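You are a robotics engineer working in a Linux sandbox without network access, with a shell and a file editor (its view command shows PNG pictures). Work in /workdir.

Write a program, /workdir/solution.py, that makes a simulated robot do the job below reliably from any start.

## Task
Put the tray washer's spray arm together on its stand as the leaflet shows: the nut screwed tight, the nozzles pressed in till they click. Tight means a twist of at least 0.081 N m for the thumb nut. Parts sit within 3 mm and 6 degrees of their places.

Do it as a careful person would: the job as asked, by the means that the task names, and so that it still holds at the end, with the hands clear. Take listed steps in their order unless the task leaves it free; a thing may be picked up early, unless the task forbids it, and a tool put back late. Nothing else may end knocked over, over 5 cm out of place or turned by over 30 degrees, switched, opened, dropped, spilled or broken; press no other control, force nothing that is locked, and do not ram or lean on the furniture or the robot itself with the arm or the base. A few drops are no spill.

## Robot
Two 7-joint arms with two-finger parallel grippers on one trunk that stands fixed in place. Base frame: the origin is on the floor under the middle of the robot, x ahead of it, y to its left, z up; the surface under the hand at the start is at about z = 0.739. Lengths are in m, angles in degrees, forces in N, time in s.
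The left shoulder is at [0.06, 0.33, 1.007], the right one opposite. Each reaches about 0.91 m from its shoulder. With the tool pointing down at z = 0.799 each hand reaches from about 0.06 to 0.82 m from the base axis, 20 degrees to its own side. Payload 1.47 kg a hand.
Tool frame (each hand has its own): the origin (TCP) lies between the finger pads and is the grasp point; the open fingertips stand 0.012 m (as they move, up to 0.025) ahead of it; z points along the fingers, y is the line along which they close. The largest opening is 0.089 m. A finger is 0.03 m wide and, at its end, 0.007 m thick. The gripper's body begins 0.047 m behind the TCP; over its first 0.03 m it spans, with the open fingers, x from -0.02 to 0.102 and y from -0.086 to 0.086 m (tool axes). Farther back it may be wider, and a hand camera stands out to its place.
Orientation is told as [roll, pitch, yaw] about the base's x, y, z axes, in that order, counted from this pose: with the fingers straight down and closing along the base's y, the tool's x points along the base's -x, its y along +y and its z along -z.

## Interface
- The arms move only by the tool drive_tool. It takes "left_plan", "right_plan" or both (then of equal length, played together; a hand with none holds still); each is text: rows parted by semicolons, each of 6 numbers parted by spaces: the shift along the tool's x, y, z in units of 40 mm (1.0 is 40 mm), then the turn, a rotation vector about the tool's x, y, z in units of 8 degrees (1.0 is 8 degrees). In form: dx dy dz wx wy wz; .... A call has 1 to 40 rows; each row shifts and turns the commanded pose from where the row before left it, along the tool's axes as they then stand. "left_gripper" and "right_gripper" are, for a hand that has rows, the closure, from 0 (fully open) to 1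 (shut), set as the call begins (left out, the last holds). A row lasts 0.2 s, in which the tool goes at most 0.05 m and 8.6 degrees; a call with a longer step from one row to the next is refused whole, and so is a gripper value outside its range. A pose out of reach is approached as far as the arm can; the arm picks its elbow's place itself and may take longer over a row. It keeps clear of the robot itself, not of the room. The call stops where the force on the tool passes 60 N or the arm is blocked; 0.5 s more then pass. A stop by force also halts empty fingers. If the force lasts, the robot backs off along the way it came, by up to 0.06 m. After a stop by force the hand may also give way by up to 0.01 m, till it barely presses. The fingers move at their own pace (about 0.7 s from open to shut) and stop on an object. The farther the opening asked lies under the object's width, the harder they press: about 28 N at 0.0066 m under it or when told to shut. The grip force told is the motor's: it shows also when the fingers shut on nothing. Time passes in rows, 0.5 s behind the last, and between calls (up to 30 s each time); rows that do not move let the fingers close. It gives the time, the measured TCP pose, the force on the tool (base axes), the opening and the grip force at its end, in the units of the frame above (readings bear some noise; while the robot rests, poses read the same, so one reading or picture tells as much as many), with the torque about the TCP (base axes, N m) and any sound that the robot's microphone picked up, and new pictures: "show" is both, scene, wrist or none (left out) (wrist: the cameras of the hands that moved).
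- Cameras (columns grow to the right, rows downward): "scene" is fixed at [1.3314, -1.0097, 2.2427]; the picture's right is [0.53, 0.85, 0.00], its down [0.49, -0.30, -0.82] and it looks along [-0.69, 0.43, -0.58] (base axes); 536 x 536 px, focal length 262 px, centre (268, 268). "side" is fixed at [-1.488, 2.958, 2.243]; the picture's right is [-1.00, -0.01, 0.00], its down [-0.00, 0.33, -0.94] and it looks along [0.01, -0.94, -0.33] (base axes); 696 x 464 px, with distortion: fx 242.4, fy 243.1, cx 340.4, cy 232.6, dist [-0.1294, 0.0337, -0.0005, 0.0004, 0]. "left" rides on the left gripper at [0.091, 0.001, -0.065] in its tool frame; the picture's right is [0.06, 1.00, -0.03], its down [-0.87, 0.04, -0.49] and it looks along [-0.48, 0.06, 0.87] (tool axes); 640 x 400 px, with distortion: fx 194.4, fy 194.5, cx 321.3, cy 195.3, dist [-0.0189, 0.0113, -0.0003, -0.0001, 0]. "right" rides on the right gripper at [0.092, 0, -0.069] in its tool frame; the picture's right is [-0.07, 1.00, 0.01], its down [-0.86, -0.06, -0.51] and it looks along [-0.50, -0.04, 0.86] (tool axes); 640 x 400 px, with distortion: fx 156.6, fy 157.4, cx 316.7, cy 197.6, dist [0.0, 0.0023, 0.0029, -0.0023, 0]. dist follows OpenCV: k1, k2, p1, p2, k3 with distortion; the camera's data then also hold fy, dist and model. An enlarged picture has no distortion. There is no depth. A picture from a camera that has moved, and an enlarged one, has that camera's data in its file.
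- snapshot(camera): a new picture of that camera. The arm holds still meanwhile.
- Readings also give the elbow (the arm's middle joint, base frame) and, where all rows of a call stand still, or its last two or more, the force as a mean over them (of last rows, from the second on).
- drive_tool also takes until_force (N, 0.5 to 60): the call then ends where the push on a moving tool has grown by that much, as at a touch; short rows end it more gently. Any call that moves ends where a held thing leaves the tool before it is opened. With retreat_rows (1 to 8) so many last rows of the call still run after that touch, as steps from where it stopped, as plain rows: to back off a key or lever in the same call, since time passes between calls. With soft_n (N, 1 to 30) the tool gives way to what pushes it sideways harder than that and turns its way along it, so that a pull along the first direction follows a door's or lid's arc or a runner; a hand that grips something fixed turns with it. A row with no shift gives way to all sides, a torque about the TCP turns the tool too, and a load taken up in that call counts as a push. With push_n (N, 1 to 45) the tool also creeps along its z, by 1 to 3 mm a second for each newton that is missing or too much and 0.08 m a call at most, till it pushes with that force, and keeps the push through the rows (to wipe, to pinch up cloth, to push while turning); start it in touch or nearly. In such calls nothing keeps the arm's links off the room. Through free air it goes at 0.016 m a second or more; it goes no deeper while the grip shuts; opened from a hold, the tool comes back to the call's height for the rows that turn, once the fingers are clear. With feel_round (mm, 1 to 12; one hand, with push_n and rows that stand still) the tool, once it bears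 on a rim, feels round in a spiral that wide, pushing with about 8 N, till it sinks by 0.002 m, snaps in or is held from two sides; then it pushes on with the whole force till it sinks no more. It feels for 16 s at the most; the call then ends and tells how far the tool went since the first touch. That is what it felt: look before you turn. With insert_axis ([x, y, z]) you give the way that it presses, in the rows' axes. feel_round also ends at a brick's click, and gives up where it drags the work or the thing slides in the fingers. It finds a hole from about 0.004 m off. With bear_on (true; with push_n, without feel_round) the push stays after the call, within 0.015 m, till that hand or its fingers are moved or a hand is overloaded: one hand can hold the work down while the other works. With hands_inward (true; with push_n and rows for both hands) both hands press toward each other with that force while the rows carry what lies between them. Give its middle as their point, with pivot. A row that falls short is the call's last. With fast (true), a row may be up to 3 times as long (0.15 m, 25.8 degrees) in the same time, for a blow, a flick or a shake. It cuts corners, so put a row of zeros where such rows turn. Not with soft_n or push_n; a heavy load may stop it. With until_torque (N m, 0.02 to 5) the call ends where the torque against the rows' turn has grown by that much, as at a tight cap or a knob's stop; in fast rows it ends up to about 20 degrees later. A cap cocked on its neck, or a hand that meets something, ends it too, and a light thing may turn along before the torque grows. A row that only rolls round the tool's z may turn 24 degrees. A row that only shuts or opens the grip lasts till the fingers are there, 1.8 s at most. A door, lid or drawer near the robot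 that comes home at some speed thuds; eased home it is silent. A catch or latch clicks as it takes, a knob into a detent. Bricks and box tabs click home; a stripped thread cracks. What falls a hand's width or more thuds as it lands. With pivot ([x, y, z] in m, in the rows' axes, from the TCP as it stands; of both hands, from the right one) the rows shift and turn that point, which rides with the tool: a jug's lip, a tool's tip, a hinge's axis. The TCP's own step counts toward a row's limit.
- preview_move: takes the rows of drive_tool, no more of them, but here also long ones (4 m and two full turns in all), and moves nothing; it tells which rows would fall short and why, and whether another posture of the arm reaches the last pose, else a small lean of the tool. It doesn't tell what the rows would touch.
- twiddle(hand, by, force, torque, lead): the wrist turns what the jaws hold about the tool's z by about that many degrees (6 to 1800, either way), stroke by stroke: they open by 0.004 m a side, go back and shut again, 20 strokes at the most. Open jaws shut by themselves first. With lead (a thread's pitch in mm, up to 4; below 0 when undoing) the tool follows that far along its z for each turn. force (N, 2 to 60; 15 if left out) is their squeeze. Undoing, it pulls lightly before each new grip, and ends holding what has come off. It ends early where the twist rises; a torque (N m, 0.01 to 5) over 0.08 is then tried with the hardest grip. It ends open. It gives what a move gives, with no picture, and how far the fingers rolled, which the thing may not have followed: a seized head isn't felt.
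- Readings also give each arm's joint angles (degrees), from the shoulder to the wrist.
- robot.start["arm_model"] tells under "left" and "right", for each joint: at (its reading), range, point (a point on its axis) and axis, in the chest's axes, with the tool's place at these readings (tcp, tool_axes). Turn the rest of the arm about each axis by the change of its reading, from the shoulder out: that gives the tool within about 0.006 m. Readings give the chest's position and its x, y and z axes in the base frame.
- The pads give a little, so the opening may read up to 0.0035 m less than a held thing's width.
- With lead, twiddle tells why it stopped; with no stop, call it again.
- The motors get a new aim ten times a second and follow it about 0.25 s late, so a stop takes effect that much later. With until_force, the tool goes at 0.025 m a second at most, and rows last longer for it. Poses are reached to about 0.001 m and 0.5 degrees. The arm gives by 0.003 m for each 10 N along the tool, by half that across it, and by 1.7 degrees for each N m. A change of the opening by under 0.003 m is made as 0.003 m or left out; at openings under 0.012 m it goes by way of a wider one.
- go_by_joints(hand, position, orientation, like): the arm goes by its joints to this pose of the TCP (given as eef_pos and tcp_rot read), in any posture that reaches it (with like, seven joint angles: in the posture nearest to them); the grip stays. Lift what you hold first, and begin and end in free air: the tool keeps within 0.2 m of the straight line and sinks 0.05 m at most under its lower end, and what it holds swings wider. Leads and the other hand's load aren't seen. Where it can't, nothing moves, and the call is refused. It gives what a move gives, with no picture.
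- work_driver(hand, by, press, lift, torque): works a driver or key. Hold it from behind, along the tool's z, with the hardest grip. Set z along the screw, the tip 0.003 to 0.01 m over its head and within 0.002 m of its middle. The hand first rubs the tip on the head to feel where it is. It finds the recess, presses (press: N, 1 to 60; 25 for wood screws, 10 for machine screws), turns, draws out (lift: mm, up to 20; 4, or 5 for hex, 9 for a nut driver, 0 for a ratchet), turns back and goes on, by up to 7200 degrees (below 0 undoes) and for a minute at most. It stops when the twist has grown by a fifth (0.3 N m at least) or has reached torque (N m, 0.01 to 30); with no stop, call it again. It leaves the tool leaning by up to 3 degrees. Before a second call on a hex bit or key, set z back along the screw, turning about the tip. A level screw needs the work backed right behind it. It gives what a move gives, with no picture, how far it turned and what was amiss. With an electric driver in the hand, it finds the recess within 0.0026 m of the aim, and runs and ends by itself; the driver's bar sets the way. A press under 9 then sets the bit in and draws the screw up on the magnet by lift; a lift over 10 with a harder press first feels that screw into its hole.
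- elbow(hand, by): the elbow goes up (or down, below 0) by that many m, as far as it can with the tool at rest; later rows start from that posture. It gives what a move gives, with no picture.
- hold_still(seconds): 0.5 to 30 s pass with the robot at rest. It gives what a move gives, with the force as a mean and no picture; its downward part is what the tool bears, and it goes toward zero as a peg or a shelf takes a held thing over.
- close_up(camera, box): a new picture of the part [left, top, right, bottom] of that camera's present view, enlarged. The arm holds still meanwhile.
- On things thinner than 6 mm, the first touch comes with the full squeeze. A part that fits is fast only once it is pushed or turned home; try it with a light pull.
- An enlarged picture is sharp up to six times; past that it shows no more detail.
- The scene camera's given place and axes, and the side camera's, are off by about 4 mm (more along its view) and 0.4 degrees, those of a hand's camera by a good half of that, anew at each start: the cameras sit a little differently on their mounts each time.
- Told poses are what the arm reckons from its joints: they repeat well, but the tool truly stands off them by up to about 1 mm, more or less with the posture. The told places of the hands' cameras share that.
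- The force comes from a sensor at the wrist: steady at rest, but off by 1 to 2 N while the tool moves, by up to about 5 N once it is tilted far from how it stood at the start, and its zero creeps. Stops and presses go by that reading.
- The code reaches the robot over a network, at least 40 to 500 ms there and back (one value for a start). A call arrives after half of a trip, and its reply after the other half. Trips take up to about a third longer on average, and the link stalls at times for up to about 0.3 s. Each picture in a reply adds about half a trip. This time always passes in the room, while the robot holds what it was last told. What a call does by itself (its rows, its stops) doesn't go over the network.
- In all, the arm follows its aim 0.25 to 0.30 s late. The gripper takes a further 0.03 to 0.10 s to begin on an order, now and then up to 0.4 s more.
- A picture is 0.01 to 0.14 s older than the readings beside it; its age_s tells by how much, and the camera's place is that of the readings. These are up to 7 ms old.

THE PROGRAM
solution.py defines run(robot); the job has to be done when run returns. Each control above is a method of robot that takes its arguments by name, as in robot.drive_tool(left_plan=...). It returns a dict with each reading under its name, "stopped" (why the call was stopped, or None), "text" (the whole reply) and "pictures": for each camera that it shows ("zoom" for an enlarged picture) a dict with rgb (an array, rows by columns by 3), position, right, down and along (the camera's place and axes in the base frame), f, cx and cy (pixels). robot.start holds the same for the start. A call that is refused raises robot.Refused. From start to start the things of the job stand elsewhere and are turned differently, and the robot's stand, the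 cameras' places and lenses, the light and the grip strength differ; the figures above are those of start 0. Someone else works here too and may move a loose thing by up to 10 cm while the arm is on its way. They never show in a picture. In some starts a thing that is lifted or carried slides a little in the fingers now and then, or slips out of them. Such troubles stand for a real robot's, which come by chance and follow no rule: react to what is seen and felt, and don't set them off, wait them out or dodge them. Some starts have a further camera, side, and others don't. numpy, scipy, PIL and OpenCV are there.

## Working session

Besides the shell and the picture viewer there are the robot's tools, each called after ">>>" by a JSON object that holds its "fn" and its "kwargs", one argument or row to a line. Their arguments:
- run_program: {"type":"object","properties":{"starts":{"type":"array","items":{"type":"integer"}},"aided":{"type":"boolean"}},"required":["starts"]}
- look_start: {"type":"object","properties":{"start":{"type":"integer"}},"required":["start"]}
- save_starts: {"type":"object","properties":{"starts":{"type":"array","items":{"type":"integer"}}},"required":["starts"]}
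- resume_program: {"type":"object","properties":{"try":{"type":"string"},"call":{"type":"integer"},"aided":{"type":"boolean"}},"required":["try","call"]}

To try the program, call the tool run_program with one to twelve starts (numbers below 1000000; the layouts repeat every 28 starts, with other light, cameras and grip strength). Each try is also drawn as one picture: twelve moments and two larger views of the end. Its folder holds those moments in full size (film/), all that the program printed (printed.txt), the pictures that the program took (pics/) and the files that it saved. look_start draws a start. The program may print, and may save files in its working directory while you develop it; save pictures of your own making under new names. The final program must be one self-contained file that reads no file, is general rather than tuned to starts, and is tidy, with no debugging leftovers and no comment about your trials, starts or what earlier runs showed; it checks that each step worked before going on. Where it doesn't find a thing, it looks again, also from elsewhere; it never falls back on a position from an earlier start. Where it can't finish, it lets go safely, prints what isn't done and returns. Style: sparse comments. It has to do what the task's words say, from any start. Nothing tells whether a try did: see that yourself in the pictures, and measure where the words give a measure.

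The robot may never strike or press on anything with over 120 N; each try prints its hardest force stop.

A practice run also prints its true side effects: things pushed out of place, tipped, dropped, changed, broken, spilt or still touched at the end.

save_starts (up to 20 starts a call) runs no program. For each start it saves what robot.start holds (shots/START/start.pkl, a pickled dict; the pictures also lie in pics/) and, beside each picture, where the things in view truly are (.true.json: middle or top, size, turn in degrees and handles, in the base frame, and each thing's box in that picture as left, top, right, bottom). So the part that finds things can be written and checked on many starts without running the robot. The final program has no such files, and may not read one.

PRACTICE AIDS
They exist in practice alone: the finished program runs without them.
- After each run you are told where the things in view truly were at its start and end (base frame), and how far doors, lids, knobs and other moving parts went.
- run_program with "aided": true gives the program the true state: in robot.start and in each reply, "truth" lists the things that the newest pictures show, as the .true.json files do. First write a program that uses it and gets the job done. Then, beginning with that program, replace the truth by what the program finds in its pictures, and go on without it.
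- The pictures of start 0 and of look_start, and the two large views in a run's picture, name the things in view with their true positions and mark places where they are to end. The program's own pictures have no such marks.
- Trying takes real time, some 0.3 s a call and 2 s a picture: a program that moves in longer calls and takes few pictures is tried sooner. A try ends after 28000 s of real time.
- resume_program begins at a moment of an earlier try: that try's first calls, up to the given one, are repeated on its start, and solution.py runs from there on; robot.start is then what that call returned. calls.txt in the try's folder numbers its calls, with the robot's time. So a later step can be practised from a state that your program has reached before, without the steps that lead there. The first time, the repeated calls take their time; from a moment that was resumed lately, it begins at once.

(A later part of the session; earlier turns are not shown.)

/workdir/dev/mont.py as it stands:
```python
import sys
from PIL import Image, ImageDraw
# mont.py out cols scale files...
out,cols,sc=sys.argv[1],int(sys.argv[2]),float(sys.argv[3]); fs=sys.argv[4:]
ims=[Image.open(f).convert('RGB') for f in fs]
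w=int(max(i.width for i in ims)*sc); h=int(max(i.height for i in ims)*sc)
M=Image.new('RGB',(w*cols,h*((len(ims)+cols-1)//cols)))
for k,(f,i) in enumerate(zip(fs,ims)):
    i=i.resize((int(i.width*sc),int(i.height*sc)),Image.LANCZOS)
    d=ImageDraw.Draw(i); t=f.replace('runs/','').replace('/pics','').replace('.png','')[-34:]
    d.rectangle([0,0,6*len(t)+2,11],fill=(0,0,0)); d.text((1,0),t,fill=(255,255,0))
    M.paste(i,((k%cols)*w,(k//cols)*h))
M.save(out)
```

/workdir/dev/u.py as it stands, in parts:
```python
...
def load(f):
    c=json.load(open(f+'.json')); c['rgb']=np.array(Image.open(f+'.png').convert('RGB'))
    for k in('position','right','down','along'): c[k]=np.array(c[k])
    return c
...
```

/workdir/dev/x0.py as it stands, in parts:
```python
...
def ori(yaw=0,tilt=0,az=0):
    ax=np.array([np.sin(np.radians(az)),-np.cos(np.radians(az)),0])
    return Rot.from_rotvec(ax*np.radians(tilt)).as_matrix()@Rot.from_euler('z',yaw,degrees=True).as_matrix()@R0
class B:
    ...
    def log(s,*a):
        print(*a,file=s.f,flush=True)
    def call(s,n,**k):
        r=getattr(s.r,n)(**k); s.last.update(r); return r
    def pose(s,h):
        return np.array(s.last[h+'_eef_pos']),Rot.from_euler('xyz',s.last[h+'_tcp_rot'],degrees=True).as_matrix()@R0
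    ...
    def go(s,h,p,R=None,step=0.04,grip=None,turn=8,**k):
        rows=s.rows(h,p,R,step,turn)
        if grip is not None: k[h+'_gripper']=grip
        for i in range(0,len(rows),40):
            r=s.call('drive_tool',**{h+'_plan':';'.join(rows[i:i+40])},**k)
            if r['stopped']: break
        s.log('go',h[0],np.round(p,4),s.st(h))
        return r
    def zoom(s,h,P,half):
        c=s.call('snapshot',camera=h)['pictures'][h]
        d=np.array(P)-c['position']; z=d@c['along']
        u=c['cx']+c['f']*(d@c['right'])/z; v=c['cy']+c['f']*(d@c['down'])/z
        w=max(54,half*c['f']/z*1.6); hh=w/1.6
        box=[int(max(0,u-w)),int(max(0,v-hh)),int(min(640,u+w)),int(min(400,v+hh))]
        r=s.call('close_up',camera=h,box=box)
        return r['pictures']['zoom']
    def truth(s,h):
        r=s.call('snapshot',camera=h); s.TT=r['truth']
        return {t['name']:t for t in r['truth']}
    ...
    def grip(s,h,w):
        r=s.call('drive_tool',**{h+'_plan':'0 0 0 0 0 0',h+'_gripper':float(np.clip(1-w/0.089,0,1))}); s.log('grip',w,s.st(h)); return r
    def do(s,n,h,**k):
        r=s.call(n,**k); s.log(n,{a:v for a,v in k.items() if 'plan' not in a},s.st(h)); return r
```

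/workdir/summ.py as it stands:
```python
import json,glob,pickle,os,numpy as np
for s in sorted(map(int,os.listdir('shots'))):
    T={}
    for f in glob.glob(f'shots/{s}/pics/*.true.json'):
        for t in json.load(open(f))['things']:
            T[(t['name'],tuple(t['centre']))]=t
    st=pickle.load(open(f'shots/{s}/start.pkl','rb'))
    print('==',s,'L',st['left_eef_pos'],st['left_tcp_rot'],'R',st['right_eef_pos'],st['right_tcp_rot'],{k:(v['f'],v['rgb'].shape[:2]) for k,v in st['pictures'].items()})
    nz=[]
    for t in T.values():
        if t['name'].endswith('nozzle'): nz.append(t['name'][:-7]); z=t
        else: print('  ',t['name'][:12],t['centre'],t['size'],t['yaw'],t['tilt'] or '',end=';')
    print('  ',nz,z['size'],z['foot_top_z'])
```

```bash
cd /workdir; cat dev/x0.py > solution.py; cat >> solution.py <<'E'
def run(robot):
    b=B(robot); h='left'; b.do('hold_still',h,seconds=0.5)
    st=np.array([0.679,0.051,0]); z0=.739; s=1.05
    Z='0 0 0 0 0 0'
    def at(p,z): return np.array([p[0],p[1],z0+z])
    b.do('twiddle',h,hand=h,by=1800,lead=1.25,torque=0.12); b.log({k:v for k,v in b.last.items() if not k.startswith(('left_','right_','chest','truth','pict','text','arm_m'))}); b.show(h,'nut','stand','arm','ring');b.zoom(h,at(st,0.1),0.03)
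    b.go(h,at(st,0.2));b.zoom(h,at(st,0.08),0.12)
    b.go(h,[0.6,0.33,0.9],ori(0,20,0)); T=b.truth(h)
    h='right'
    for p,k in [([0.565,-0.198],1),([0.627,-0.28],3)]:
        R=ori(-10)
        b.go(h,at(p,0.15),R,grip=0.6); b.go(h,at(p,0.065),R);b.go(h,at(p,0.046),R); b.go(h,at(p,0.046),R);b.grip(h,0)
        b.go(h,at(p,0.15),R,until_force=15); b.zoom(h,at(p,0.13),0.025); 
        a=np.radians(b.truth('left')['spray arm']['yaw']); q=st[:2]+0.048*s*k*np.array([np.cos(a),np.sin(a)])
        b.go(h,at(q,0.15),R); b.go(h,at(q,0.118),R); b.go(h,at(q,0.118),R); b.zoom(h,at(q,0.085),0.025);b.zoom('left',at(q,0.085),0.025)
        b.go(h,at(q,0.10),R,until_force=4,step=0.001); b.zoom(h,at(q,0.085),0.025)
        def show():
            b.truth(h)
            for t in b.TT:
                if t['centre'][2]>0.78 and ('nozzle' in t['name'] or 'arm' in t['name'] or 'stand' in t['name']): b.log('   TRUE',t['name'],t['centre'],t['yaw'],t['tilt'],t['foot_top_z'])
        show()
        b.do('drive_tool',h,right_plan=Z+';'+Z,push_n=10,feel_round=3); show()
        for F in (15,22,30):
            r=b.do('drive_tool',h,right_plan=';'.join([Z]*5),push_n=F,bear_on=True); show(); 
            if 'click' in r['text']: break
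        b.zoom('left',at(st,0.05),0.15)
        b.grip(h,0.035); b.go(h,at(q,0.15),R); show(); b.zoom(h,at(q,0.085),0.025)
E
```

```text
(no output)
```

>>> {"fn": "resume_program", "kwargs": {
  "try": "007_start1",
  "call": 77,
  "aided": true
}}

```text
start 1: the program crashed; ended at 293 s after 26 calls; force stops 0; side effects: wj nozzle3 is still touched; picture: runs/008_start1/film.png
truly, at the start (base frame, m): spindle stand middle [0.679, 0.051, 0.789], turned -88.0 degrees; black bearing ring middle [0.766, -0.118, 0.744], turned -79.0 degrees; yellow bearing ring middle [0.688, 0.319, 0.744], turned -59.0 degrees; spray arm middle [0.469, 0.272, 0.749], turned -106.0 degrees; red nozzle middle [0.52, -0.231, 0.76], turned 129.0 degrees; blue nozzle middle [0.583, -0.314, 0.76], turned -155.0 degrees; blue nozzle middle [0.551, -0.272, 0.76], turned -169.0 degrees; blue nozzle middle [0.565, -0.198, 0.76], turned -172.0 degrees; blue nozzle middle [0.596, -0.239, 0.76], turned -105.0 degrees; red nozzle middle [0.627, -0.28, 0.76], turned 37.0 degrees; thumb nut middle [0.664, 0.199, 0.747], turned -65.0 degrees; nozzle holder middle [0.574, -0.256, 0.748], turned -53.0 degrees
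truly, at the end (base frame, m): spindle stand middle [0.679, 0.051, 0.789], turned -88.0 degrees; black bearing ring middle [0.679, 0.051, 0.82], turned -88.0 degrees; yellow bearing ring middle [0.679, 0.051, 0.789], turned -65.0 degrees; spray arm middle [0.678, 0.051, 0.805], turned -118.0 degrees; red nozzle middle [0.52, -0.231, 0.76], turned 129.0 degrees; blue nozzle middle [0.583, -0.314, 0.76], turned -155.0 degrees; blue nozzle middle [0.551, -0.272, 0.76], turned -169.0 degrees; blue nozzle middle [0.655, 0.007, 0.832], turned -172.0 degrees; blue nozzle middle [0.596, -0.239, 0.76], turned -105.0 degrees; red nozzle middle [0.627, -0.28, 0.76], turned 37.0 degrees; thumb nut middle [0.679, 0.051, 0.834], turned -173.0 degrees; leaflet middle [0.919, 0.043, 0.878], turned -89.0 degrees; nozzle holder middle [0.574, -0.256, 0.748], turned -53.0 degrees; citric acid box middle [0.946, 0.506, 0.765], turned -67.0 degrees
Traceback (most recent call last):
  File "solution.py", line 72, in run
    b.go(h,at(q,0.15),R); b.go(h,at(q,0.118),R); b.go(h,at(q,0.118),R); b.zoom(h,at(q,0.085),0.025);b.zoom('left',at(q,0.085),0.025)
                                                                                                    ~~~~~~^^^^^^^^^^^^^^^^^^^^^^^^^^
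  File "solution.py", line 45, in zoom
    r=s.call('close_up',camera=h,box=box)
  File "solution.py", line 13, in call
    r=getattr(s.r,n)(**k); s.last.update(r); return r
Refused: -161 is not a number from 0 to 640
```

```bash
cd /workdir; d=$(ls -d runs/* | tail -1); cat $d/log.txt | cut -c1-520;python3 dev/mont.py pics/a.png 5 0.55 $d/pics/*zoom.png
```

```text
hold_still {'seconds': 0.5} t224.8 p[0.6785 0.0513 0.8535] r[0.3 0.2 -11.5] F[0.2 -0.5 0] T[0.08 0.02 0.01] w0.0439 
twiddle {'hand': 'left', 'by': 1800, 'lead': 1.25, 'torque': 0.12} t269.6 p[0.6786 0.0516 0.8518] r[-0.6 -0.1 153.3] F[0.2 -0.3 0.3] T[0.03 0.03 0.01] w0.0432 fingers rolled: 367.0 | strokes: 5 | stopped: the twist at the wrist rose to the torque asked for
{'stopped': 'the twist at the wrist rose to the torque asked for', 'time_s': 269.6, '2.55 times; it has an f, cx and cy of its own': '', 'fingers rolled': 367.0, 'strokes': 5}
   TRUE spindle stand [0.679, 0.051, 0.789] -88.0 0 [0.739, 0.84]
   TRUE black bearing ring [0.679, 0.051, 0.82] -88.0 0 [0.814, 0.825]
   TRUE yellow bearing ring [0.679, 0.051, 0.789] -65.0 0 [0.784, 0.794]
   TRUE spray arm [0.678, 0.051, 0.805] -118.0 0 [0.794, 0.815]
   TRUE thumb nut [0.679, 0.051, 0.834] -173.0 0 [0.826, 0.842]
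go l [0.679 0.051 0.939] t272.1 p[0.6789 0.0511 0.9386] r[-0.6 -0.1 153.3] F[0.1 -0.6 -0.2] T[0.09 0 0] w0.0432 
go l [0.6  0.33 0.9 ] t277.4 p[0.5992 0.3296 0.9006] r[0 -20 0.2] F[0.8 -0.3 0] T[0.03 0.1 0.01] w0.0432 
go r [ 0.565 -0.198  0.889] t278.8 p[0.5647 -0.1986 0.8887] r[0 0.1 -10.2] F[-0.4 -0.8 -0.1] T[0.1 -0.05 0] w0.0352 
go r [ 0.565 -0.198  0.804] t280.1 p[0.5662 -0.1981 0.8042] r[0.1 -0.2 -10] F[-0.3 0 0.2] T[-0.01 -0.05 0] w0.0352 
go r [ 0.565 -0.198  0.785] t280.9 p[0.5638 -0.198 0.7851] r[-0.1 0.1 -9.9] F[-0.7 -0.3 -0.2] T[0.02 -0.08 0] w0.0352 
go r [ 0.565 -0.198  0.785] t281.8 p[0.5654 -0.1975 0.7853] r[-0.2 0.2 -9.9] F[-0.3 -0.1 0.2] T[0 -0.03 0] w0.0352 
grip 0 t283.1 p[0.5654 -0.1975 0.7852] r[-0.2 0.1 -9.9] F[-0.3 -0.2 0.2] T[0.01 -0.04 0] w0.0184 
go r [ 0.565 -0.198  0.889] t287.9 p[0.5646 -0.1985 0.8893] r[0.4 0.1 -9.9] F[-0.2 -0.1 0.2] T[0 -0.01 0] w0.0184 
go r [0.6553 0.0065 0.889 ] t290.3 p[0.6567 0.0063 0.8881] r[-0.1 -0.3 -10.1] F[0 0 0.4] T[-0.02 -0.01 -0.01] w0.0184 
go r [0.6553 0.0065 0.857 ] t291.4 p[0.6545 0.0067 0.8564] r[-0.2 0.2 -10.1] F[-0.4 -0.3 -0.1] T[0.02 -0.05 0] w0.0184 
go r [0.6553 0.0065 0.857 ] t292.4 p[0.6553 0.007 0.8576] r[-0.1 0.1 -10.1] F[-0.3 -0.1 0.2] T[0.01 -0.03 0] w0.0184 
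```

View /workdir/pics/a.png

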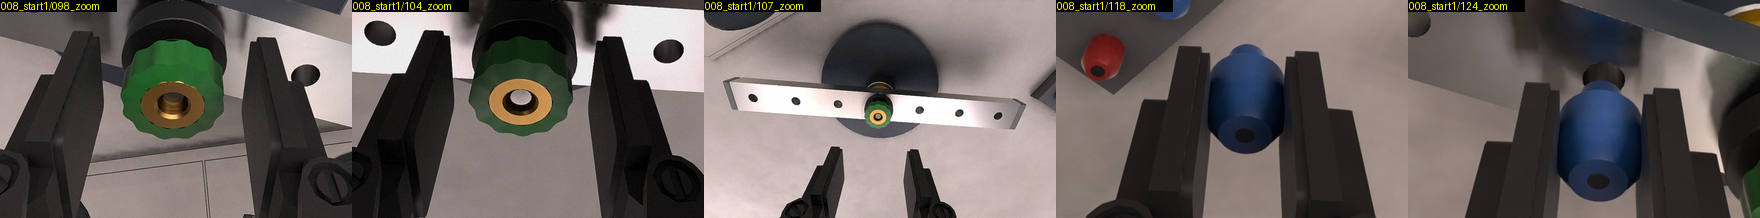

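```bash
cd /workdir; tail -n 5 runs/008_start1/calls.txt; cat dev/x0.py > solution.py; cat >> solution.py <<'E'
def run(robot):
    b=B(robot); h='right'; b.do('hold_still',h,seconds=0.5)
    st=np.array([0.679,0.051,0]); z0=.739; s=1.05
    Z='0 0 0 0 0 0'
    def at(p,z): return np.array([p[0],p[1],z0+z])
    for p,k in [([0.565,-0.198],1),([0.627,-0.28],3)]:
        R=ori(-10)
        if k>1:
            b.go(h,at(p,0.15),R,grip=0.6); b.go(h,at(p,0.065),R);b.go(h,at(p,0.046),R); b.go(h,at(p,0.046),R);b.grip(h,0)
            b.go(h,at(p,0.15),R,until_force=15)
        a=np.radians(b.truth(h)['spray arm']['yaw']); q=st[:2]+0.048*s*k*np.array([np.cos(a),np.sin(a)])
        if k>1:
            b.go(h,at(q,0.15),R); b.go(h,at(q,0.118),R); b.go(h,at(q,0.118),R); b.zoom(h,at(q,0.085),0.025)
        b.go(h,at(q,0.10),R,until_force=4,step=0.001); b.zoom(h,at(q,0.085),0.025)
        def show():
            b.truth(h)
            b.log('   TRUE',[(t['name'][:7],t['centre'],t['yaw'],t['tilt']) for t in b.TT if t['centre'][2]>0.78 and ('nozzle' in t['name'] or 'arm' in t['name'] or 'stand' in t['name'])])
        show()
        b.do('drive_tool',h,right_plan=Z+';'+Z,push_n=9,feel_round=3); show()
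        for F in (13,17,22,30):
            r=b.do('drive_tool',h,right_plan=';'.join([Z]*5),push_n=F); show(); 
            if 'click' in r['text']: break
        b.zoom(h,at(q,0.085),0.025)
        b.grip(h,0.035); b.go(h,at(q,0.15),R); show(); b.zoom(h,at(q,0.085),0.025)
E
```

```text
98 291.4 s drive_tool
99 292.4 s drive_tool
100 292.5 s snapshot
101 292.7 s close_up
102 292.8 s snapshot
```

>>> {"fn": "resume_program", "kwargs": {
  "try": "008_start1",
  "call": 102,
  "aided": true
}}

```text
start 1: the program ran to its end; ended at 367 s after 56 calls; force stops 0; side effects: the hand isn't clear of wj nozzle5; picture: runs/009_start1/film.png
truly, at the start (base frame, m): spindle stand middle [0.679, 0.051, 0.789], turned -88.0 degrees; black bearing ring middle [0.766, -0.118, 0.744], turned -79.0 degrees; yellow bearing ring middle [0.688, 0.319, 0.744], turned -59.0 degrees; spray arm middle [0.469, 0.272, 0.749], turned -106.0 degrees; red nozzle middle [0.52, -0.231, 0.76], turned 129.0 degrees; blue nozzle middle [0.583, -0.314, 0.76], turned -155.0 degrees; blue nozzle middle [0.551, -0.272, 0.76], turned -169.0 degrees; blue nozzle middle [0.565, -0.198, 0.76], turned -172.0 degrees; blue nozzle middle [0.596, -0.239, 0.76], turned -105.0 degrees; red nozzle middle [0.627, -0.28, 0.76], turned 37.0 degrees; thumb nut middle [0.664, 0.199, 0.747], turned -65.0 degrees; nozzle holder middle [0.574, -0.256, 0.748], turned -53.0 degrees
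truly, at the end (base frame, m): spindle stand middle [0.679, 0.051, 0.789], turned -88.0 degrees; black bearing ring middle [0.679, 0.052, 0.82], turned -79.0 degrees; yellow bearing ring middle [0.679, 0.052, 0.789], turned -59.0 degrees; spray arm middle [0.679, 0.052, 0.805], turned -106.0 degrees; red nozzle middle [0.52, -0.231, 0.76], turned 129.0 degrees; blue nozzle middle [0.583, -0.314, 0.76], turned -155.0 degrees; blue nozzle middle [0.551, -0.272, 0.76], turned -169.0 degrees; blue nozzle middle [0.665, 0.005, 0.818], turned -168.0 degrees; blue nozzle middle [0.596, -0.239, 0.76], turned -105.0 degrees; red nozzle middle [0.637, -0.091, 0.818], turned 36.0 degrees; thumb nut middle [0.679, 0.051, 0.834], turned -171.0 degrees; nozzle holder middle [0.574, -0.256, 0.748], turned -53.0 degrees; leaflet middle [0.919, 0.043, 0.878], turned -89.0 degrees; citric acid box middle [0.946, 0.506, 0.765], turned -67.0 degrees; descaling basin middle [0.891, -0.396, 0.779], turned -85.0 degrees
```

```bash
cd /workdir; d=$(ls -d runs/* | tail -1); cat $d/log.txt | cut -c1-520;python3 dev/mont.py pics/a.png 4 0.55 $d/pics/*zoom.png
```

```text
hold_still {'seconds': 0.5} t294.0 p[0.6553 0.0069 0.8575] r[-0.1 0.1 -10.1] F[-0.3 0 0.1] T[-0.01 -0.04 -0.01] w0.0184 
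go r [0.6553 0.0065 0.839 ] t297.4 p[0.6558 0.0071 0.8489] r[0.4 -0.3 -10.1] F[0.2 0 1.3] T[-0.01 -0.05 -0.01] w0.0184 stopped in row 13 (right hand): the force on the tool changed by as much as was asked; the commanded pose now lies on the row's line, as far along as 
   TRUE [('spindle', [0.679, 0.051, 0.789], -88.0, 0), ('spray a', [0.678, 0.051, 0.805], -118.0, 2), ('blue no', [0.655, 0.007, 0.823], -173.0, 1)]
drive_tool {'push_n': 9, 'feel_round': 3} t309.9 p[0.6561 0.0078 0.8448] r[-0.8 -0.2 -10.3] F[-0.2 -0.3 1.6] T[-0.01 -0.01 0.01] w0.0184 the right tool went since the first touch: [0.0001, 0.0011, -0.0035] | stopped in row 2 (right hand): it sank and bears again, or is held from two sides; the commanded pose is now the measured one
   TRUE [('spindle', [0.679, 0.051, 0.789], -88.0, 0), ('spray a', [0.678, 0.052, 0.805], -117.0, 3), ('blue no', [0.656, 0.008, 0.819], -173.0, 1)]
drive_tool {'push_n': 13} t311.7 p[0.6573 0.0074 0.8442] r[-0.7 -0.3 -10.2] F[-4.5 -4.4 13.2] T[-0.09 0.14 0.05] w0.0184 
   TRUE [('spindle', [0.679, 0.051, 0.789], -88.0, 0), ('spray a', [0.678, 0.052, 0.805], -116.0, 3), ('blue no', [0.657, 0.007, 0.819], -173.0, 1)]
drive_tool {'push_n': 17} t313.6 p[0.658 0.0069 0.8438] r[-0.7 -0.5 -10.3] F[-5.6 -5.6 16.3] T[-0.12 0.15 0.06] w0.0184 
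   TRUE [('spindle', [0.679, 0.051, 0.789], -88.0, 0), ('spray a', [0.679, 0.051, 0.805], -115.0, 3), ('blue no', [0.658, 0.006, 0.818], -173.0, 1)]
drive_tool {'push_n': 22} t315.4 p[0.6591 0.0063 0.8409] r[-0.6 -0.7 -10.3] F[-5.1 -6.9 19.6] T[-0.1 0.13 0.05] w0.0184 heard: snap
   TRUE [('spindle', [0.679, 0.051, 0.789], -88.0, 0), ('spray a', [0.679, 0.051, 0.805], -113.0, 4), ('blue no', [0.659, 0.006, 0.815], -173.0, 1)]
drive_tool {'push_n': 30} t317.2 p[0.6603 0.0056 0.8405] r[-0.4 -0.9 -10.3] F[-8.4 -9.8 29.3] T[-0.11 0.25 0.07] w0.0184 
   TRUE [('spindle', [0.679, 0.051, 0.789], -88.0, 0), ('spray a', [0.679, 0.051, 0.805], -112.0, 4), ('blue no', [0.66, 0.005, 0.815], -173.0, 1)]
grip 0.035 t319.6 p[0.6606 0.0055 0.8413] r[-0.4 -1 -10.3] F[-0.3 -0.2 0.2] T[0.02 -0.04 -0.01] w0.0352 
go r [0.6553 0.0065 0.889 ] t320.9 p[0.651 0.0092 0.8655] r[-0.2 0.7 -9.8] F[-0.1 -0.2 0.5] T[0.02 0 0] w0.0352 
   TRUE [('spindle', [0.679, 0.051, 0.789], -88.0, 0), ('spray a', [0.679, 0.052, 0.805], -111.0, 0), ('blue no', [0.661, 0.006, 0.818], -173.0, 2)]
go r [ 0.627 -0.28   0.889] t323.6 p[0.6265 -0.2794 0.8884] r[0.2 0.1 -10] F[-0.2 0.1 0.4] T[-0.01 -0.01 -0.01] w0.0352 
go r [ 0.627 -0.28   0.804] t324.9 p[0.6273 -0.2806 0.8051] r[0 0.1 -10.1] F[-0.2 -0.3 0.5] T[0.02 -0.02 0] w0.0352 
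go r [ 0.627 -0.28   0.785] t325.8 p[0.6273 -0.2809 0.7852] r[-0.5 -0.1 -10.1] F[-0.4 -0.3 0] T[0.03 -0.06 -0.01] w0.0352 
go r [ 0.627 -0.28   0.785] t326.6 p[0.6267 -0.2794 0.7846] r[0 0 -10.1] F[-0.3 -0.2 0.3] T[0.03 -0.04 0] w0.0352 
grip 0 t327.7 p[0.6267 -0.2793 0.7846] r[0 0 -10.1] F[-0.3 -0.1 0.2] T[0.02 -0.04 0] w0.0184 
go r [ 0.627 -0.28   0.889] t332.6 p[0.6268 -0.2804 0.8885] r[0.1 0 -10.1] F[-0.4 -0.1 0] T[0.01 -0.05 0.01] w0.0184 
go r [ 0.6248 -0.0902  0.889 ] t334.4 p[0.6248 -0.0906 0.8894] r[-0.1 0 -10.1] F[0 -0.7 -0.1] T[0.08 0.01 0] w0.0184 
go r [ 0.6248 -0.0902  0.857 ] t335.4 p[0.624 -0.0893 0.8568] r[0.1 -0.1 -9.6] F[-0.3 -0.2 0.2] T[0.03 -0.04 0] w0.0184 
go r [ 0.6248 -0.0902  0.857 ] t336.3 p[0.6252 -0.0902 0.8572] r[0.1 -0.1 -10.1] F[-0.1 -0.2 0.1] T[0.02 -0.02 0] w0.0184 
go r [ 0.6248 -0.0902  0.839 ] t340.8 p[0.6252 -0.0902 0.8454] r[0.1 0.4 -10] F[-0.3 -0.5 2.2] T[0.04 -0.04 0] w0.0184 stopped in row 17 (right hand): the force on the tool changed by as much as was asked; the commanded pose now lies on the row's line, as far along as 
   TRUE [('spindle', [0.679, 0.051, 0.789], -88.0, 0), ('spray a', [0.679, 0.051, 0.805], -111.0, 3), ('blue no', [0.66, 0.005, 0.816], -173.0, 1), ('red noz', [0.625, -0.091, 0.821], 36.0, 0)]
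drive_tool {'push_n': 9, 'feel_round': 3} t354.9 p[0.6286 -0.0888 0.8396] r[0.1 0.1 -10.1] F[-0.1 -0.1 3.5] T[-0.01 -0.04 -0.02] w0.0184 the right tool went since the first touch: [0.003, 0.0017, -0.0045] | stopped in row 2 (right hand): it sank and bears again, or is held from two sides; the commanded pose is now the measured one
   TRUE [('spindle', [0.679, 0.051, 0.789], -88.0, 0), ('spray a', [0.679, 0.051, 0.805], -109.0, 3), ('blue no', [0.662, 0.004, 0.815], -171.0, 2), ('red noz', [0.629, -0.089, 0.815], 36.0, 0)]
drive_tool {'push_n': 13} t356.7 p[0.6311 -0.0896 0.8379] r[0.2 -0.4 -10.2] F[-1.6 -2.7 11.5] T[-0.08 -0.02 0.01] w0.0184 
   TRUE [('spindle', [0.679, 0.051, 0.789], -88.0, 0), ('spray a', [0.679, 0.051, 0.805], -108.0, 4), ('blue no', [0.663, 0.004, 0.815], -170.0, 3), ('red noz', [0.632, -0.09, 0.813], 36.0, 0)]
drive_tool {'push_n': 17} t358.6 p[0.6327 -0.0903 0.836] r[0.2 -0.6 -10.2] F[-1.8 -3.5 16] T[-0.09 -0.01 0.02] w0.0184 
   TRUE [('spindle', [0.679, 0.051, 0.789], -88.0, 0), ('spray a', [0.679, 0.051, 0.805], -108.0, 4), ('blue no', [0.663, 0.004, 0.815], -169.0, 3), ('red noz', [0.633, -0.09, 0.811], 36.0, 1)]
drive_tool {'push_n': 22} t360.4 p[0.6338 -0.0906 0.8328] r[0.4 -0.8 -10.3] F[-1.2 -4.5 18.4] T[-0.07 -0.04 -0.01] w0.0184 heard: snap
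   TRUE [('spindle', [0.679, 0.051, 0.789], -88.0, 0), ('spray a', [0.678, 0.051, 0.805], -107.0, 4), ('blue no', [0.664, 0.003, 0.815], -169.0, 3), ('red noz', [0.634, -0.091, 0.808], 36.0, 1)]
drive_tool {'push_n': 30} t362.2 p[0.6362 -0.0913 0.8307] r[0.7 -1.2 -10.3] F[-3 -6.8 28.9] T[-0.04 0 0.04] w0.0184 
   TRUE [('spindle', [0.679, 0.051, 0.789], -88.0, 0), ('spray a', [0.678, 0.051, 0.805], -106.0, 5), ('blue no', [0.664, 0.003, 0.814], -167.0, 4), ('red noz', [0.637, -0.092, 0.806], 36.0, 2)]
grip 0.035 t365.1 p[0.6366 -0.0919 0.8346] r[0.6 -1.3 -10.3] F[-0.3 -0.2 0.6] T[0.02 -0.03 0] w0.0352 
go r [ 0.6248 -0.0902  0.889 ] t366.1 p[0.6181 -0.0871 0.8627] r[-0.2 1.2 -9.8] F[-0.4 0.1 0.3] T[-0.03 -0.05 -0.01] w0.0352 
   TRUE [('spindle', [0.679, 0.051, 0.789], -88.0, 0), ('spray a', [0.679, 0.052, 0.805], -106.0, 0), ('blue no', [0.665, 0.005, 0.818], -168.0, 1), ('red noz', [0.637, -0.091, 0.818], 36.0, 2)]
```

View /workdir/pics/a.png

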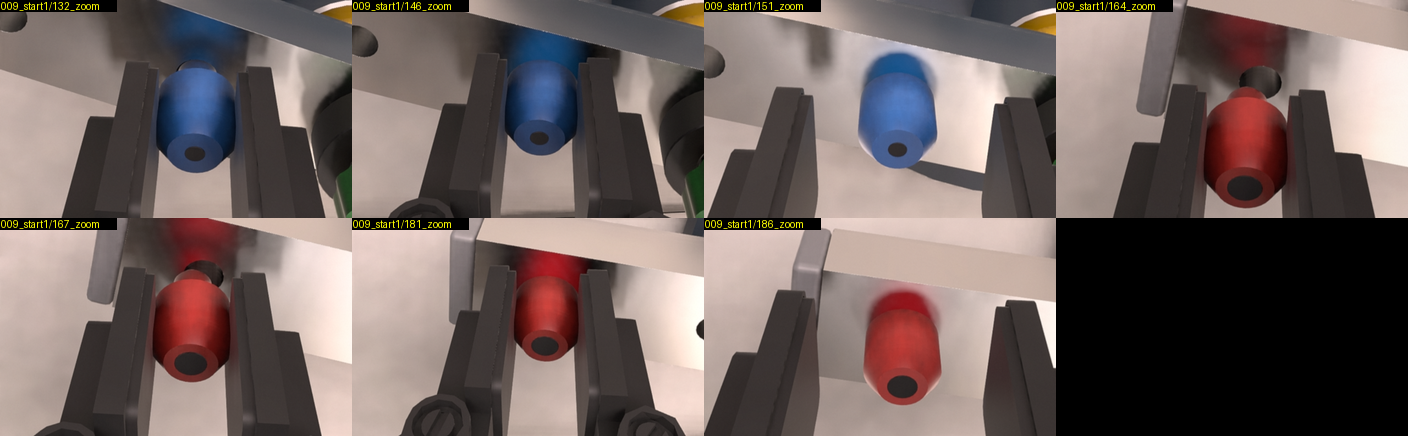

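```bash
cd /workdir; cat dev/x0.py > solution.py; cat >> solution.py <<'E'
def run(robot):
    b=B(robot); h='left'; b.do('hold_still',h,seconds=0.5)
    def turn(deg,n,lead=0,**k):
        return b.call('drive_tool',left_plan=';'.join(['0 0 %f 0 0 %f'%(lead*deg/360/n/40,deg/n/8)]*n),**k)
    def yaw():
        T=b.truth(h); return T['thumb nut']['yaw'],T['thumb nut']['foot_top_z'][0],T['spray arm']['yaw']
    turn(-200,10); b.grip(h,0); b.log(yaw())
    for i in range(2):
        turn(100,13,1.25,until_torque=0.05); b.log(b.st(h),yaw())
    b.grip(h,0.044); turn(-250,12); b.grip(h,0); b.log(yaw())
    turn(80,10,1.25,until_torque=0.05); b.log(b.st(h),yaw())
    for i in range(34):
        r=turn(5,2,1.25); y=yaw(); b.log(b.last['left_tcp_rot'][2],r['left_ft_torque'][2],r['left_contact_force'],r.get('heard'),y)
E
```

```text
(no output)
```

>>> {"fn": "resume_program", "kwargs": {
  "try": "007_start1",
  "call": 77,
  "aided": true
}}

```text
start 1: the program ran to its end; ended at 289 s after 82 calls; force stops 0; side effects: wj hub nut is still touched; picture: runs/010_start1/film.png
truly, at the start (base frame, m): spindle stand middle [0.679, 0.051, 0.789], turned -88.0 degrees; black bearing ring middle [0.766, -0.118, 0.744], turned -79.0 degrees; yellow bearing ring middle [0.688, 0.319, 0.744], turned -59.0 degrees; spray arm middle [0.469, 0.272, 0.749], turned -106.0 degrees; red nozzle middle [0.52, -0.231, 0.76], turned 129.0 degrees; blue nozzle middle [0.583, -0.314, 0.76], turned -155.0 degrees; blue nozzle middle [0.551, -0.272, 0.76], turned -169.0 degrees; blue nozzle middle [0.565, -0.198, 0.76], turned -172.0 degrees; blue nozzle middle [0.596, -0.239, 0.76], turned -105.0 degrees; red nozzle middle [0.627, -0.28, 0.76], turned 37.0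 degrees; thumb nut middle [0.664, 0.199, 0.747], turned -65.0 degrees; nozzle holder middle [0.574, -0.256, 0.748], turned -53.0 degrees
truly, at the end (base frame, m): spindle stand middle [0.679, 0.051, 0.789], turned -88.0 degrees; black bearing ring middle [0.678, 0.051, 0.82], turned -88.0 degrees; yellow bearing ring middle [0.679, 0.051, 0.789], turned -65.0 degrees; spray arm middle [0.678, 0.051, 0.805], turned -119.0 degrees; red nozzle middle [0.52, -0.231, 0.76], turned 129.0 degrees; blue nozzle middle [0.583, -0.314, 0.76], turned -155.0 degrees; blue nozzle middle [0.551, -0.272, 0.76], turned -169.0 degrees; blue nozzle middle [0.565, -0.198, 0.76], turned -172.0 degrees; blue nozzle middle [0.596, -0.239, 0.76], turned -105.0 degrees; red nozzle middle [0.627, -0.28, 0.76], turned 37.0 degrees; thumb nut middle [0.679, 0.051, 0.834], turned -173.0 degrees; nozzle holder middle [0.574, -0.256, 0.748], turned -53.0 degrees; leaflet middle [0.919, 0.043, 0.878], turned -89.0 degrees; descaling basin middle [0.891, -0.396, 0.779], turned -85.0 degrees
```

>>> {"fn": "save_starts", "kwargs": {
  "starts": [28,44,34,42]
}}

```text
shots/28: start.pkl, pics/000_scene.true.json, pics/000_right.true.json, pics/000_left.true.json
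shots/44: start.pkl, pics/000_scene.true.json, pics/000_right.true.json, pics/000_left.true.json, pics/000_side.true.json
shots/34: start.pkl, pics/000_scene.true.json, pics/000_right.true.json, pics/000_left.true.json, pics/000_side.true.json
shots/42: start.pkl, pics/000_scene.true.json, pics/000_right.true.json, pics/000_left.true.json, pics/000_side.true.json
```

```bash
cd /workdir; d=$(ls -d runs/* | tail -1); cat $d/log.txt | cut -c1-320; python3 summ.py | tail -n 8 | cut -c1-330
```

```text
hold_still {'seconds': 0.5} t224.8 p[0.6785 0.0513 0.8537] r[0.3 0.2 -11.5] F[0.2 -0.5 0] T[0.08 0.02 0.01] w0.0439 
grip 0 t228.6 p[0.6782 0.0512 0.8542] r[-0.3 -0.1 -171.1] F[0.6 -1.4 0] T[0.02 0 0.01] w0.0297 
(-172.0, 0.827, -118.0)
t232.0 p[0.6792 0.0524 0.8536] r[-0.2 -0.5 88.8] F[0.9 1.9 0.1] T[-0.01 -0.26 0] w0.0297  (88.0, 0.827, -118.0)
t235.8 p[0.6801 0.0514 0.8535] r[0 -0.4 -11.3] F[6.6 -1.2 -0.1] T[-0.16 -0.18 0] w0.0297  (-12.0, 0.827, -118.0)
grip 0.044 t237.5 p[0.6801 0.0513 0.8536] r[0 -0.4 -11.5] F[0.1 -0.3 -0.1] T[0.04 0.01 0] w0.0437 
grip 0 t241.8 p[0.679 0.0511 0.8542] r[0 0.1 -121.3] F[2.6 -1.9 -0.1] T[0.04 0 0] w0.0292 
(-13.0, 0.827, -118.0)
t245.1 p[0.6788 0.0516 0.8539] r[-0.2 0 158.6] F[0 -1 -0.2] T[0.02 0.01 0] w0.0292  (-94.0, 0.826, -118.0)
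153.6 0.02 [0.2, -0.2, -0.1] None (-99.0, 0.826, -118.0)
148.6 0.0 [0.0, -0.5, 0.0] None (-104.0, 0.826, -118.0)
143.8 0.0 [0.2, -0.4, 0.0] None (-108.0, 0.826, -118.0)
138.8 0.0 [3.2, -1.6, 0.1] None (-113.0, 0.826, -118.0)
133.9 0.0 [0.2, 0.4, 0.2] None (-119.0, 0.826, -118.0)
128.9 0.0 [0.2, -0.6, -0.2] None (-124.0, 0.826, -118.0)
124.1 0.01 [3.6, -1.4, -0.1] None (-129.0, 0.826, -118.0)
118.8 0.01 [4.3, -1.4, 0.1] None (-134.0, 0.826, -118.0)
113.9 0.02 [3.8, -1.0, 0.0] None (-139.0, 0.826, -118.0)
108.9 0.0 [4.1, -1.4, 0.0] None (-144.0, 0.826, -118.0)
103.7 0.02 [3.7, -1.2, -0.1] None (-149.0, 0.826, -118.0)
98.9 0.02 [4.0, -1.2, -0.3] None (-154.0, 0.826, -118.0)
94.0 0.06 [3.6, -0.9, 0.1] None (-159.0, 0.826, -118.0)
88.8 0.07 [4.1, -1.5, 0.0] None (-164.0, 0.826, -118.0)
84.1 0.07 [3.4, -0.9, 0.0] None (-169.0, 0.826, -118.0)
79.8 0.54 [3.6, -1.0, 0.0] None (-173.0, 0.826, -118.0)
74.8 0.58 [2.8, 0.2, -0.1] None (-173.0, 0.826, -118.0)
70.0 0.51 [3.7, 1.1, -0.2] None (-173.0, 0.826, -118.0)
64.8 0.46 [3.0, 0.0, 0.0] None (-173.0, 0.826, -118.0)
59.4 0.36 [3.9, -0.6, -0.1] None (-173.0, 0.826, -118.0)
54.3 0.28 [4.8, -1.2, -0.1] None (-173.0, 0.826, -118.0)
50.0 0.61 [4.4, -0.5, -0.1] None (-173.0, 0.826, -118.0)
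45.1 0.58 [5.3, -1.1, 0.0] None (-173.0, 0.826, -118.0)
39.5 0.49 [2.2, -0.3, 0.0] None (-173.0, 0.826, -118.0)
34.4 0.39 [1.1, -3.6, -0.2] None (-173.0, 0.826, -118.0)
29.7 0.35 [5.3, -4.3, 0.0] None (-173.0, 0.826, -118.0)
24.4 0.3 [3.9, -3.7, 0.1] None (-173.0, 0.826, -118.0)
20.1 0.71 [5.9, -3.5, 0.2] None (-173.0, 0.826, -118.0)
15.1 0.58 [6.0, -4.1, -0.2] None (-173.0, 0.826, -119.0)
9.7 0.5 [2.5, -3.5, 0.0] None (-173.0, 0.826, -119.0)
4.5 0.43 [1.1, -2.5, -0.1] None (-173.0, 0.826, -119.0)
-0.7 0.34 [2.6, -3.9, -0.1] None (-173.0, 0.826, -119.0)
-5.8 0.22 [2.8, -3.4, -0.2] None (-173.0, 0.826, -119.0)
-10.0 0.68 [2.6, -4.2, -0.2] None (-173.0, 0.826, -119.0)
== 28 L [0.4501, 0.1077, 1.0271] [0.0, 0.0, 0.0] R [0.4829, -0.3007, 1.0358] [0.1, 0.1, 0.1] {'scene': (215.4, (536, 536)), 'right': (190.0, (400, 640)), 'left': (221.4, (400, 640))}
   spindle stan [0.709, 0.075, 0.787] [0.17, 0.17, 0.096] -90.0 ;   black bearin [0.878, 0.375, 0.744] [0.032, 0.031, 0.01] -89.0 ;   yellow beari [0.766, 0.298, 0.744] [0.032, 0.031, 0.01] -95.0 ;   spray arm [0.523, 0.222, 0.749] [0.34, 0.035, 0.019] -81.0 ;   thumb nut [0.75, -0.086, 0.747] [0.028, 0.028, 0.015] -99.0 ;   noz
== 34 L [0.4183, 0.1962, 1.0888] [0.2, 0.1, 0.0] R [0.3752, -0.1116, 1.0815] [0.0, -0.1, 0.0] {'scene': (224.9, (536, 536)), 'right': (167.8, (400, 640)), 'left': (211.4, (400, 640)), 'side': (297.8, (464, 696))}
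   spindle stan [0.572, -0.069, 0.792] [0.175, 0.175, 0.099] 88.0 ;   yellow beari [0.609, -0.175, 0.748] [0.033, 0.031, 0.011] -24.0 ;   black bearin [0.501, -0.302, 0.748] [0.033, 0.031, 0.011] 75.0 ;   spray arm [0.874, -0.127, 0.753] [0.35, 0.036, 0.02] 103.0 ;   thumb nut [0.503, 0.205, 0.75] [0.029, 0.029, 0.016] 99.0 ;   
== 42 L [0.4449, 0.6741, 0.9933] [0.0, 0.0, 0.0] R [0.4033, -0.2286, 1.0302] [0.2, -0.2, -0.3] {'scene': (224.9, (536, 536)), 'right': (174.7, (400, 640)), 'left': (193.4, (400, 640)), 'side': (306.4, (464, 696))}
   spindle stan [0.619, -0.113, 0.784] [0.175, 0.175, 0.099] 93.0 ;   yellow beari [0.496, -0.321, 0.739] [0.033, 0.032, 0.011] 87.0 ;   black bearin [0.598, -0.401, 0.739] [0.033, 0.032, 0.011] 60.0 ;   spray arm [0.881, -0.298, 0.744] [0.351, 0.036, 0.02] 99.0 ;   thumb nut [0.583, 0.003, 0.742] [0.029, 0.029, 0.016] 93.0 ;   
== 44 L [0.4407, 0.1415, 1.0371] [-0.1, 0.1, 0.2] R [0.4022, -0.2295, 1.0898] [0.0, 0.0, -0.1] {'scene': (242.9, (536, 536)), 'right': (237.6, (400, 640)), 'left': (181.0, (400, 640)), 'side': (242.8, (464, 696))}
   spindle stan [0.739, 0.03, 0.786] [0.174, 0.174, 0.098] -93.0 ;   yellow beari [0.753, 0.309, 0.742] [0.033, 0.031, 0.011] -105.0 ;   black bearin [0.699, -0.26, 0.742] [0.033, 0.031, 0.011] -118.0 ;   spray arm [0.537, 0.162, 0.746] [0.348, 0.036, 0.02] -111.0 ;   thumb nut [0.77, 0.238, 0.744] [0.029, 0.029, 0.015] -89.0 ; 
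```

```bash
cd /workdir
mkdir -p src; cat > src/a_geom.py <<'E'
"""Assembles the tray washer's spray arm on its stand as the leaflet shows."""
import itertools

import cv2
import numpy as np
from scipy import ndimage
from scipy.spatial import cKDTree
from scipy.spatial.transform import Rotation

HANDS = ("left", "right")
SIDE = {"left": 1, "right": -1}
OTHER = {"left": "right", "right": "left"}
UP = np.array([0.0, 0.0, 1.0])
TOOL_DOWN = np.diag([-1.0, 1.0, -1.0])


class Trouble(Exception):
    """A step did not work out."""


# ---------------------------------------------------------------- geometry

def unit(v):
    v = np.asarray(v, float)
    return v / np.maximum(np.linalg.norm(v, axis=-1, keepdims=True), 1e-12)


def norm(v):
    return float(np.linalg.norm(v))


def wrap(angle, period=360.0):
    return (angle + period / 2) % period - period / 2


def heading(degrees):
    a = np.radians(degrees)
    return np.array([np.cos(a), np.sin(a), 0.0])


def bearing(v):
    return float(np.degrees(np.arctan2(v[1], v[0])))


def at_height(p, z):
    return np.array([p[0], p[1], z], float)


def rot(vector):
    return cv2.Rodrigues(np.asarray(vector, float))[0]


def rot_vector(matrix):
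    return Rotation.from_matrix(matrix).as_rotvec()


def turn(axis, degrees):
    return rot(unit(axis) * np.radians(degrees))


def angle_between(a, b):
    return float(np.degrees(np.arccos(np.clip(unit(a) @ unit(b), -1, 1))))


def align(a, b):
    """The shortest rotation that takes direction a to direction b."""
    return turn(np.cross(a, b), angle_between(a, b))


def tool_axes(yaw, lean=0.0, side=0.0):
    """Fingers down and the camera looking toward yaw; lean swings the tips that way, side to its left."""
    return turn(UP, yaw) @ turn([1, 0, 0], side) @ turn([0, -1, 0], lean) @ TOOL_DOWN


def between(a, b, step, degrees):
    """Evenly spaced poses after pose a, up to pose b."""
    w = rot_vector(a[1].T @ b[1])
    n = int(max(1, np.ceil(norm(b[0] - a[0]) / step), np.ceil(np.degrees(norm(w)) / degrees)))
    return [(a[0] + (b[0] - a[0]) * i / n, a[1] @ rot(w * i / n)) for i in range(1, n + 1)]


def grid(*axes):
    return np.stack(np.meshgrid(*axes, indexing="ij"), -1).reshape(-1, len(axes))


def tip_length(width):
    """How far the fingertips stand ahead of the TCP at this opening."""
    return float(np.interp(width, [0, 0.02, 0.035, 0.053, 0.07, 0.089], [0.025, 0.025, 0.0245, 0.0225, 0.0185, 0.012]))


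E
cat > src/b_kin.py <<'E'
class Kinematics:
    def __init__(self, model, chest):
        self.zero = np.radians(model["at"])
        self.limits = np.radians(model["range"])
        self.points = np.array(model["point"] + [model["tcp"]]) + chest
        self.axes = unit(model["axis"])
        self.tool = Rotation.from_matrix(np.array(model["tool_axes"]).T).as_matrix()
        self.shoulder = self.points[0]
        self.sense = np.sign(self.axes[0][2])

    def forward(self, q):
        """A point on each joint's axis and the TCP, the joints' axes, and the tool's axes."""
        points, axes, R = [self.points[0]], [], np.eye(3)
        for i in range(7):
            axes.append(R @ self.axes[i])
            R = R @ rot(self.axes[i] * (q[i] - self.zero[i]))
            points.append(points[-1] + R @ (self.points[i + 1] - self.points[i]))
        return np.array(points), np.array(axes), R

    def solve(self, q, pose, joints=(0, 1, 2, 3, 4, 5, 6), rounds=8):
        """The posture near q that reaches the pose, or None."""
        q, joints = np.array(q, float), list(joints)
        for _ in range(rounds):
            points, axes, R = self.forward(q)
            error = np.r_[pose[0] - points[7], cv2.Rodrigues(pose[1] @ R.T)[0].ravel()]
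            if norm(error) < 3e-4:
                inside = np.minimum(q - self.limits[:, 0], self.limits[:, 1] - q).min() > np.radians(3)
                return q if inside and q[3] > STRETCHED else None
            J = np.hstack([np.cross(axes, points[7] - points[:7]), axes]).T[:, joints]
            change = J.T @ np.linalg.solve(J @ J.T + 1e-5 * np.eye(6), error)
            q[joints] += change * min(1.0, 0.5 / np.abs(change).max())
        return None

    def elbow_up(self, pose):
        """The posture with the elbow straight above the line from shoulder to wrist, or None."""
        p, R = pose
        out = p - 0.247 * R[:, 2] - self.shoulder
        if norm(out) > 0.73:
            return None
        way = heading(bearing(out))
        lean = np.arctan2(R[:, 2] @ way, -R[2, 2])
        wrist = out - 0.076 * (way * np.cos(lean) + UP * np.sin(lean))
        d = np.clip(norm(wrist), 0.15, 0.64)
        upper, fore = 0.2977, 0.3512
        q2 = np.arctan2(wrist @ way, wrist[2]) - np.arccos((d * d + upper ** 2 - fore ** 2) / (2 * d * upper)) - 0.177
        q4 = np.pi - np.arccos((upper ** 2 + fore ** 2 - d * d) / (2 * upper * fore)) + ELBOW_OFFSET
        yaw = bearing(np.cross(R[:, 1], UP))
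        q7 = np.radians(wrap(self.sense * (bearing(out) - yaw) - 180))
        seed = [self.sense * np.radians(bearing(out)), q2, 0, q4, 0, np.pi - q2 - q4 - lean, q7]
        return self.solve(seed, pose, (0, 1, 3, 4, 5, 6), 15)


E
cat > /tmp/t.py <<'E'
exec(open('/workdir/src/a_geom.py').read()); STRETCHED=np.radians(30); ELBOW_OFFSET=0.40
exec(open('/workdir/src/b_kin.py').read())
import pickle,time
np.set_printoptions(precision=3,suppress=True)
st=pickle.load(open('/workdir/shots/1/start.pkl','rb'))
K=Kinematics(st['arm_model']['right'],np.array(st['chest position']))
q=np.radians([89,-44,-47,117,-31,95,-132]); P,A,R=K.forward(q); print(P[7],P[3])
for q4 in (10,20,23,26,30,35,40,50): P2=K.forward(np.radians([0,0,0,q4,0,0,0]))[0]; print(q4,round(norm(P2[4]-P2[0]),4),end=' | ')
Rt=turn([np.sin(.1745),-np.cos(.1745),0],15)@TOOL_DOWN
t=time.time()
for ps in between((P[7],R),(np.array([.766,-.118,.889]),Rt),.02,4): q=K.solve(q,ps)
print(q is not None and np.degrees(q),'sim [169 -62 -122 60 -57 67 -141]',time.time()-t)
print(np.degrees(K.elbow_up((np.array([.766,-.118,.889]),Rt))),'[18 48 -1 63 -1 54 -162]')
st=pickle.load(open('/workdir/shots/0/start.pkl','rb'))
K=Kinematics(st['arm_model']['left'],np.array(st['chest position'])); q=K.zero; K.limits*=2
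for p,l,ref in [([.72,.05,1.02],35,[43.8, 28.3, -22.7, 85.7, -7.1, 36.6, -148.9]),([.669,.075,.887],40,[55.0, 29.9, -34.7, 113.1, -22.5, 5.9, -128.8]),([.709,.075,.872],0,[23.8, 55.1, -4.9, 49.8, 4.1, 75.3, -160.0])]:
    P,A,R=K.forward(q)
    for ps in between((P[7],R),(np.array(p),tool_axes(0,l)),.02,4): q=K.solve(q,ps)
    print(np.degrees(q).round(),ref,np.degrees(K.elbow_up(ps)).round()); q=np.radians(ref)
E
python3 /tmp/t.py
```

```text
[ 0.401 -0.228  1.096] [ 0.095 -0.508  1.243]
10 0.6448 | 20 0.6487 | 23 0.6489 | 26 0.6486 | 30 0.6476 | 35 0.6453 | 40 0.6417 | 50 0.6309 | Traceback (most recent call last):
  File "/tmp/t.py", line 11, in <module>
    for ps in between((P[7],R),(np.array([.766,-.118,.889]),Rt),.02,4): q=K.solve(q,ps)
                                                                          ~~~~~~~^^^^^^
  File "<string>", line 24, in solve
  File "<string>", line 16, in forward
IndexError: too many indices for array: array is 0-dimensional, but 1 were indexed
```

```bash
cd /workdir; sed -i "s/^t=time.time()/t=time.time(); K.limits*=2/" /tmp/t.py; python3 /tmp/t.py
```

```text
[ 0.401 -0.228  1.096] [ 0.095 -0.508  1.243]
10 0.6448 | 20 0.6487 | 23 0.6489 | 26 0.6486 | 30 0.6476 | 35 0.6453 | 40 0.6417 | 50 0.6309 | Traceback (most recent call last):
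  File "/tmp/t.py", line 11, in <module>
    for ps in between((P[7],R),(np.array([.766,-.118,.889]),Rt),.02,4): q=K.solve(q,ps)
                                                                          ~~~~~~~^^^^^^
  File "<string>", line 24, in solve
  File "<string>", line 16, in forward
IndexError: too many indices for array: array is 0-dimensional, but 1 were indexed
```

```bash
cd /workdir; python3 - <<'E'
s=open('/tmp/t.py').read()
s=s.replace("(np.array([.766,-.118,.889]),Rt),.02,4): q=K.solve(q,ps)","(np.array([.766,-.118,.889]),Rt),.02,4):\n    q0=q; q=K.solve(q,ps)\n    if q is None: print('fail after',np.degrees(q0),ps[0]); break")
open('/tmp/t.py','w').write(s)
E
python3 /tmp/t.py 2>&1 | tail -8
```

```text
The above exception was the direct cause of the following exception:

Traceback (most recent call last):
  File "/tmp/t.py", line 15, in <module>
    print(np.degrees(K.elbow_up((np.array([.766,-.118,.889]),Rt))),'[18 48 -1 63 -1 54 -162]')
          ~~~~~~~~~~^^^^^^^^^^^^^^^^^^^^^^^^^^^^^^^^^^^^^^^^^^^^^^
TypeError: loop of ufunc does not support argument 0 of type NoneType which has no callable degrees method
```

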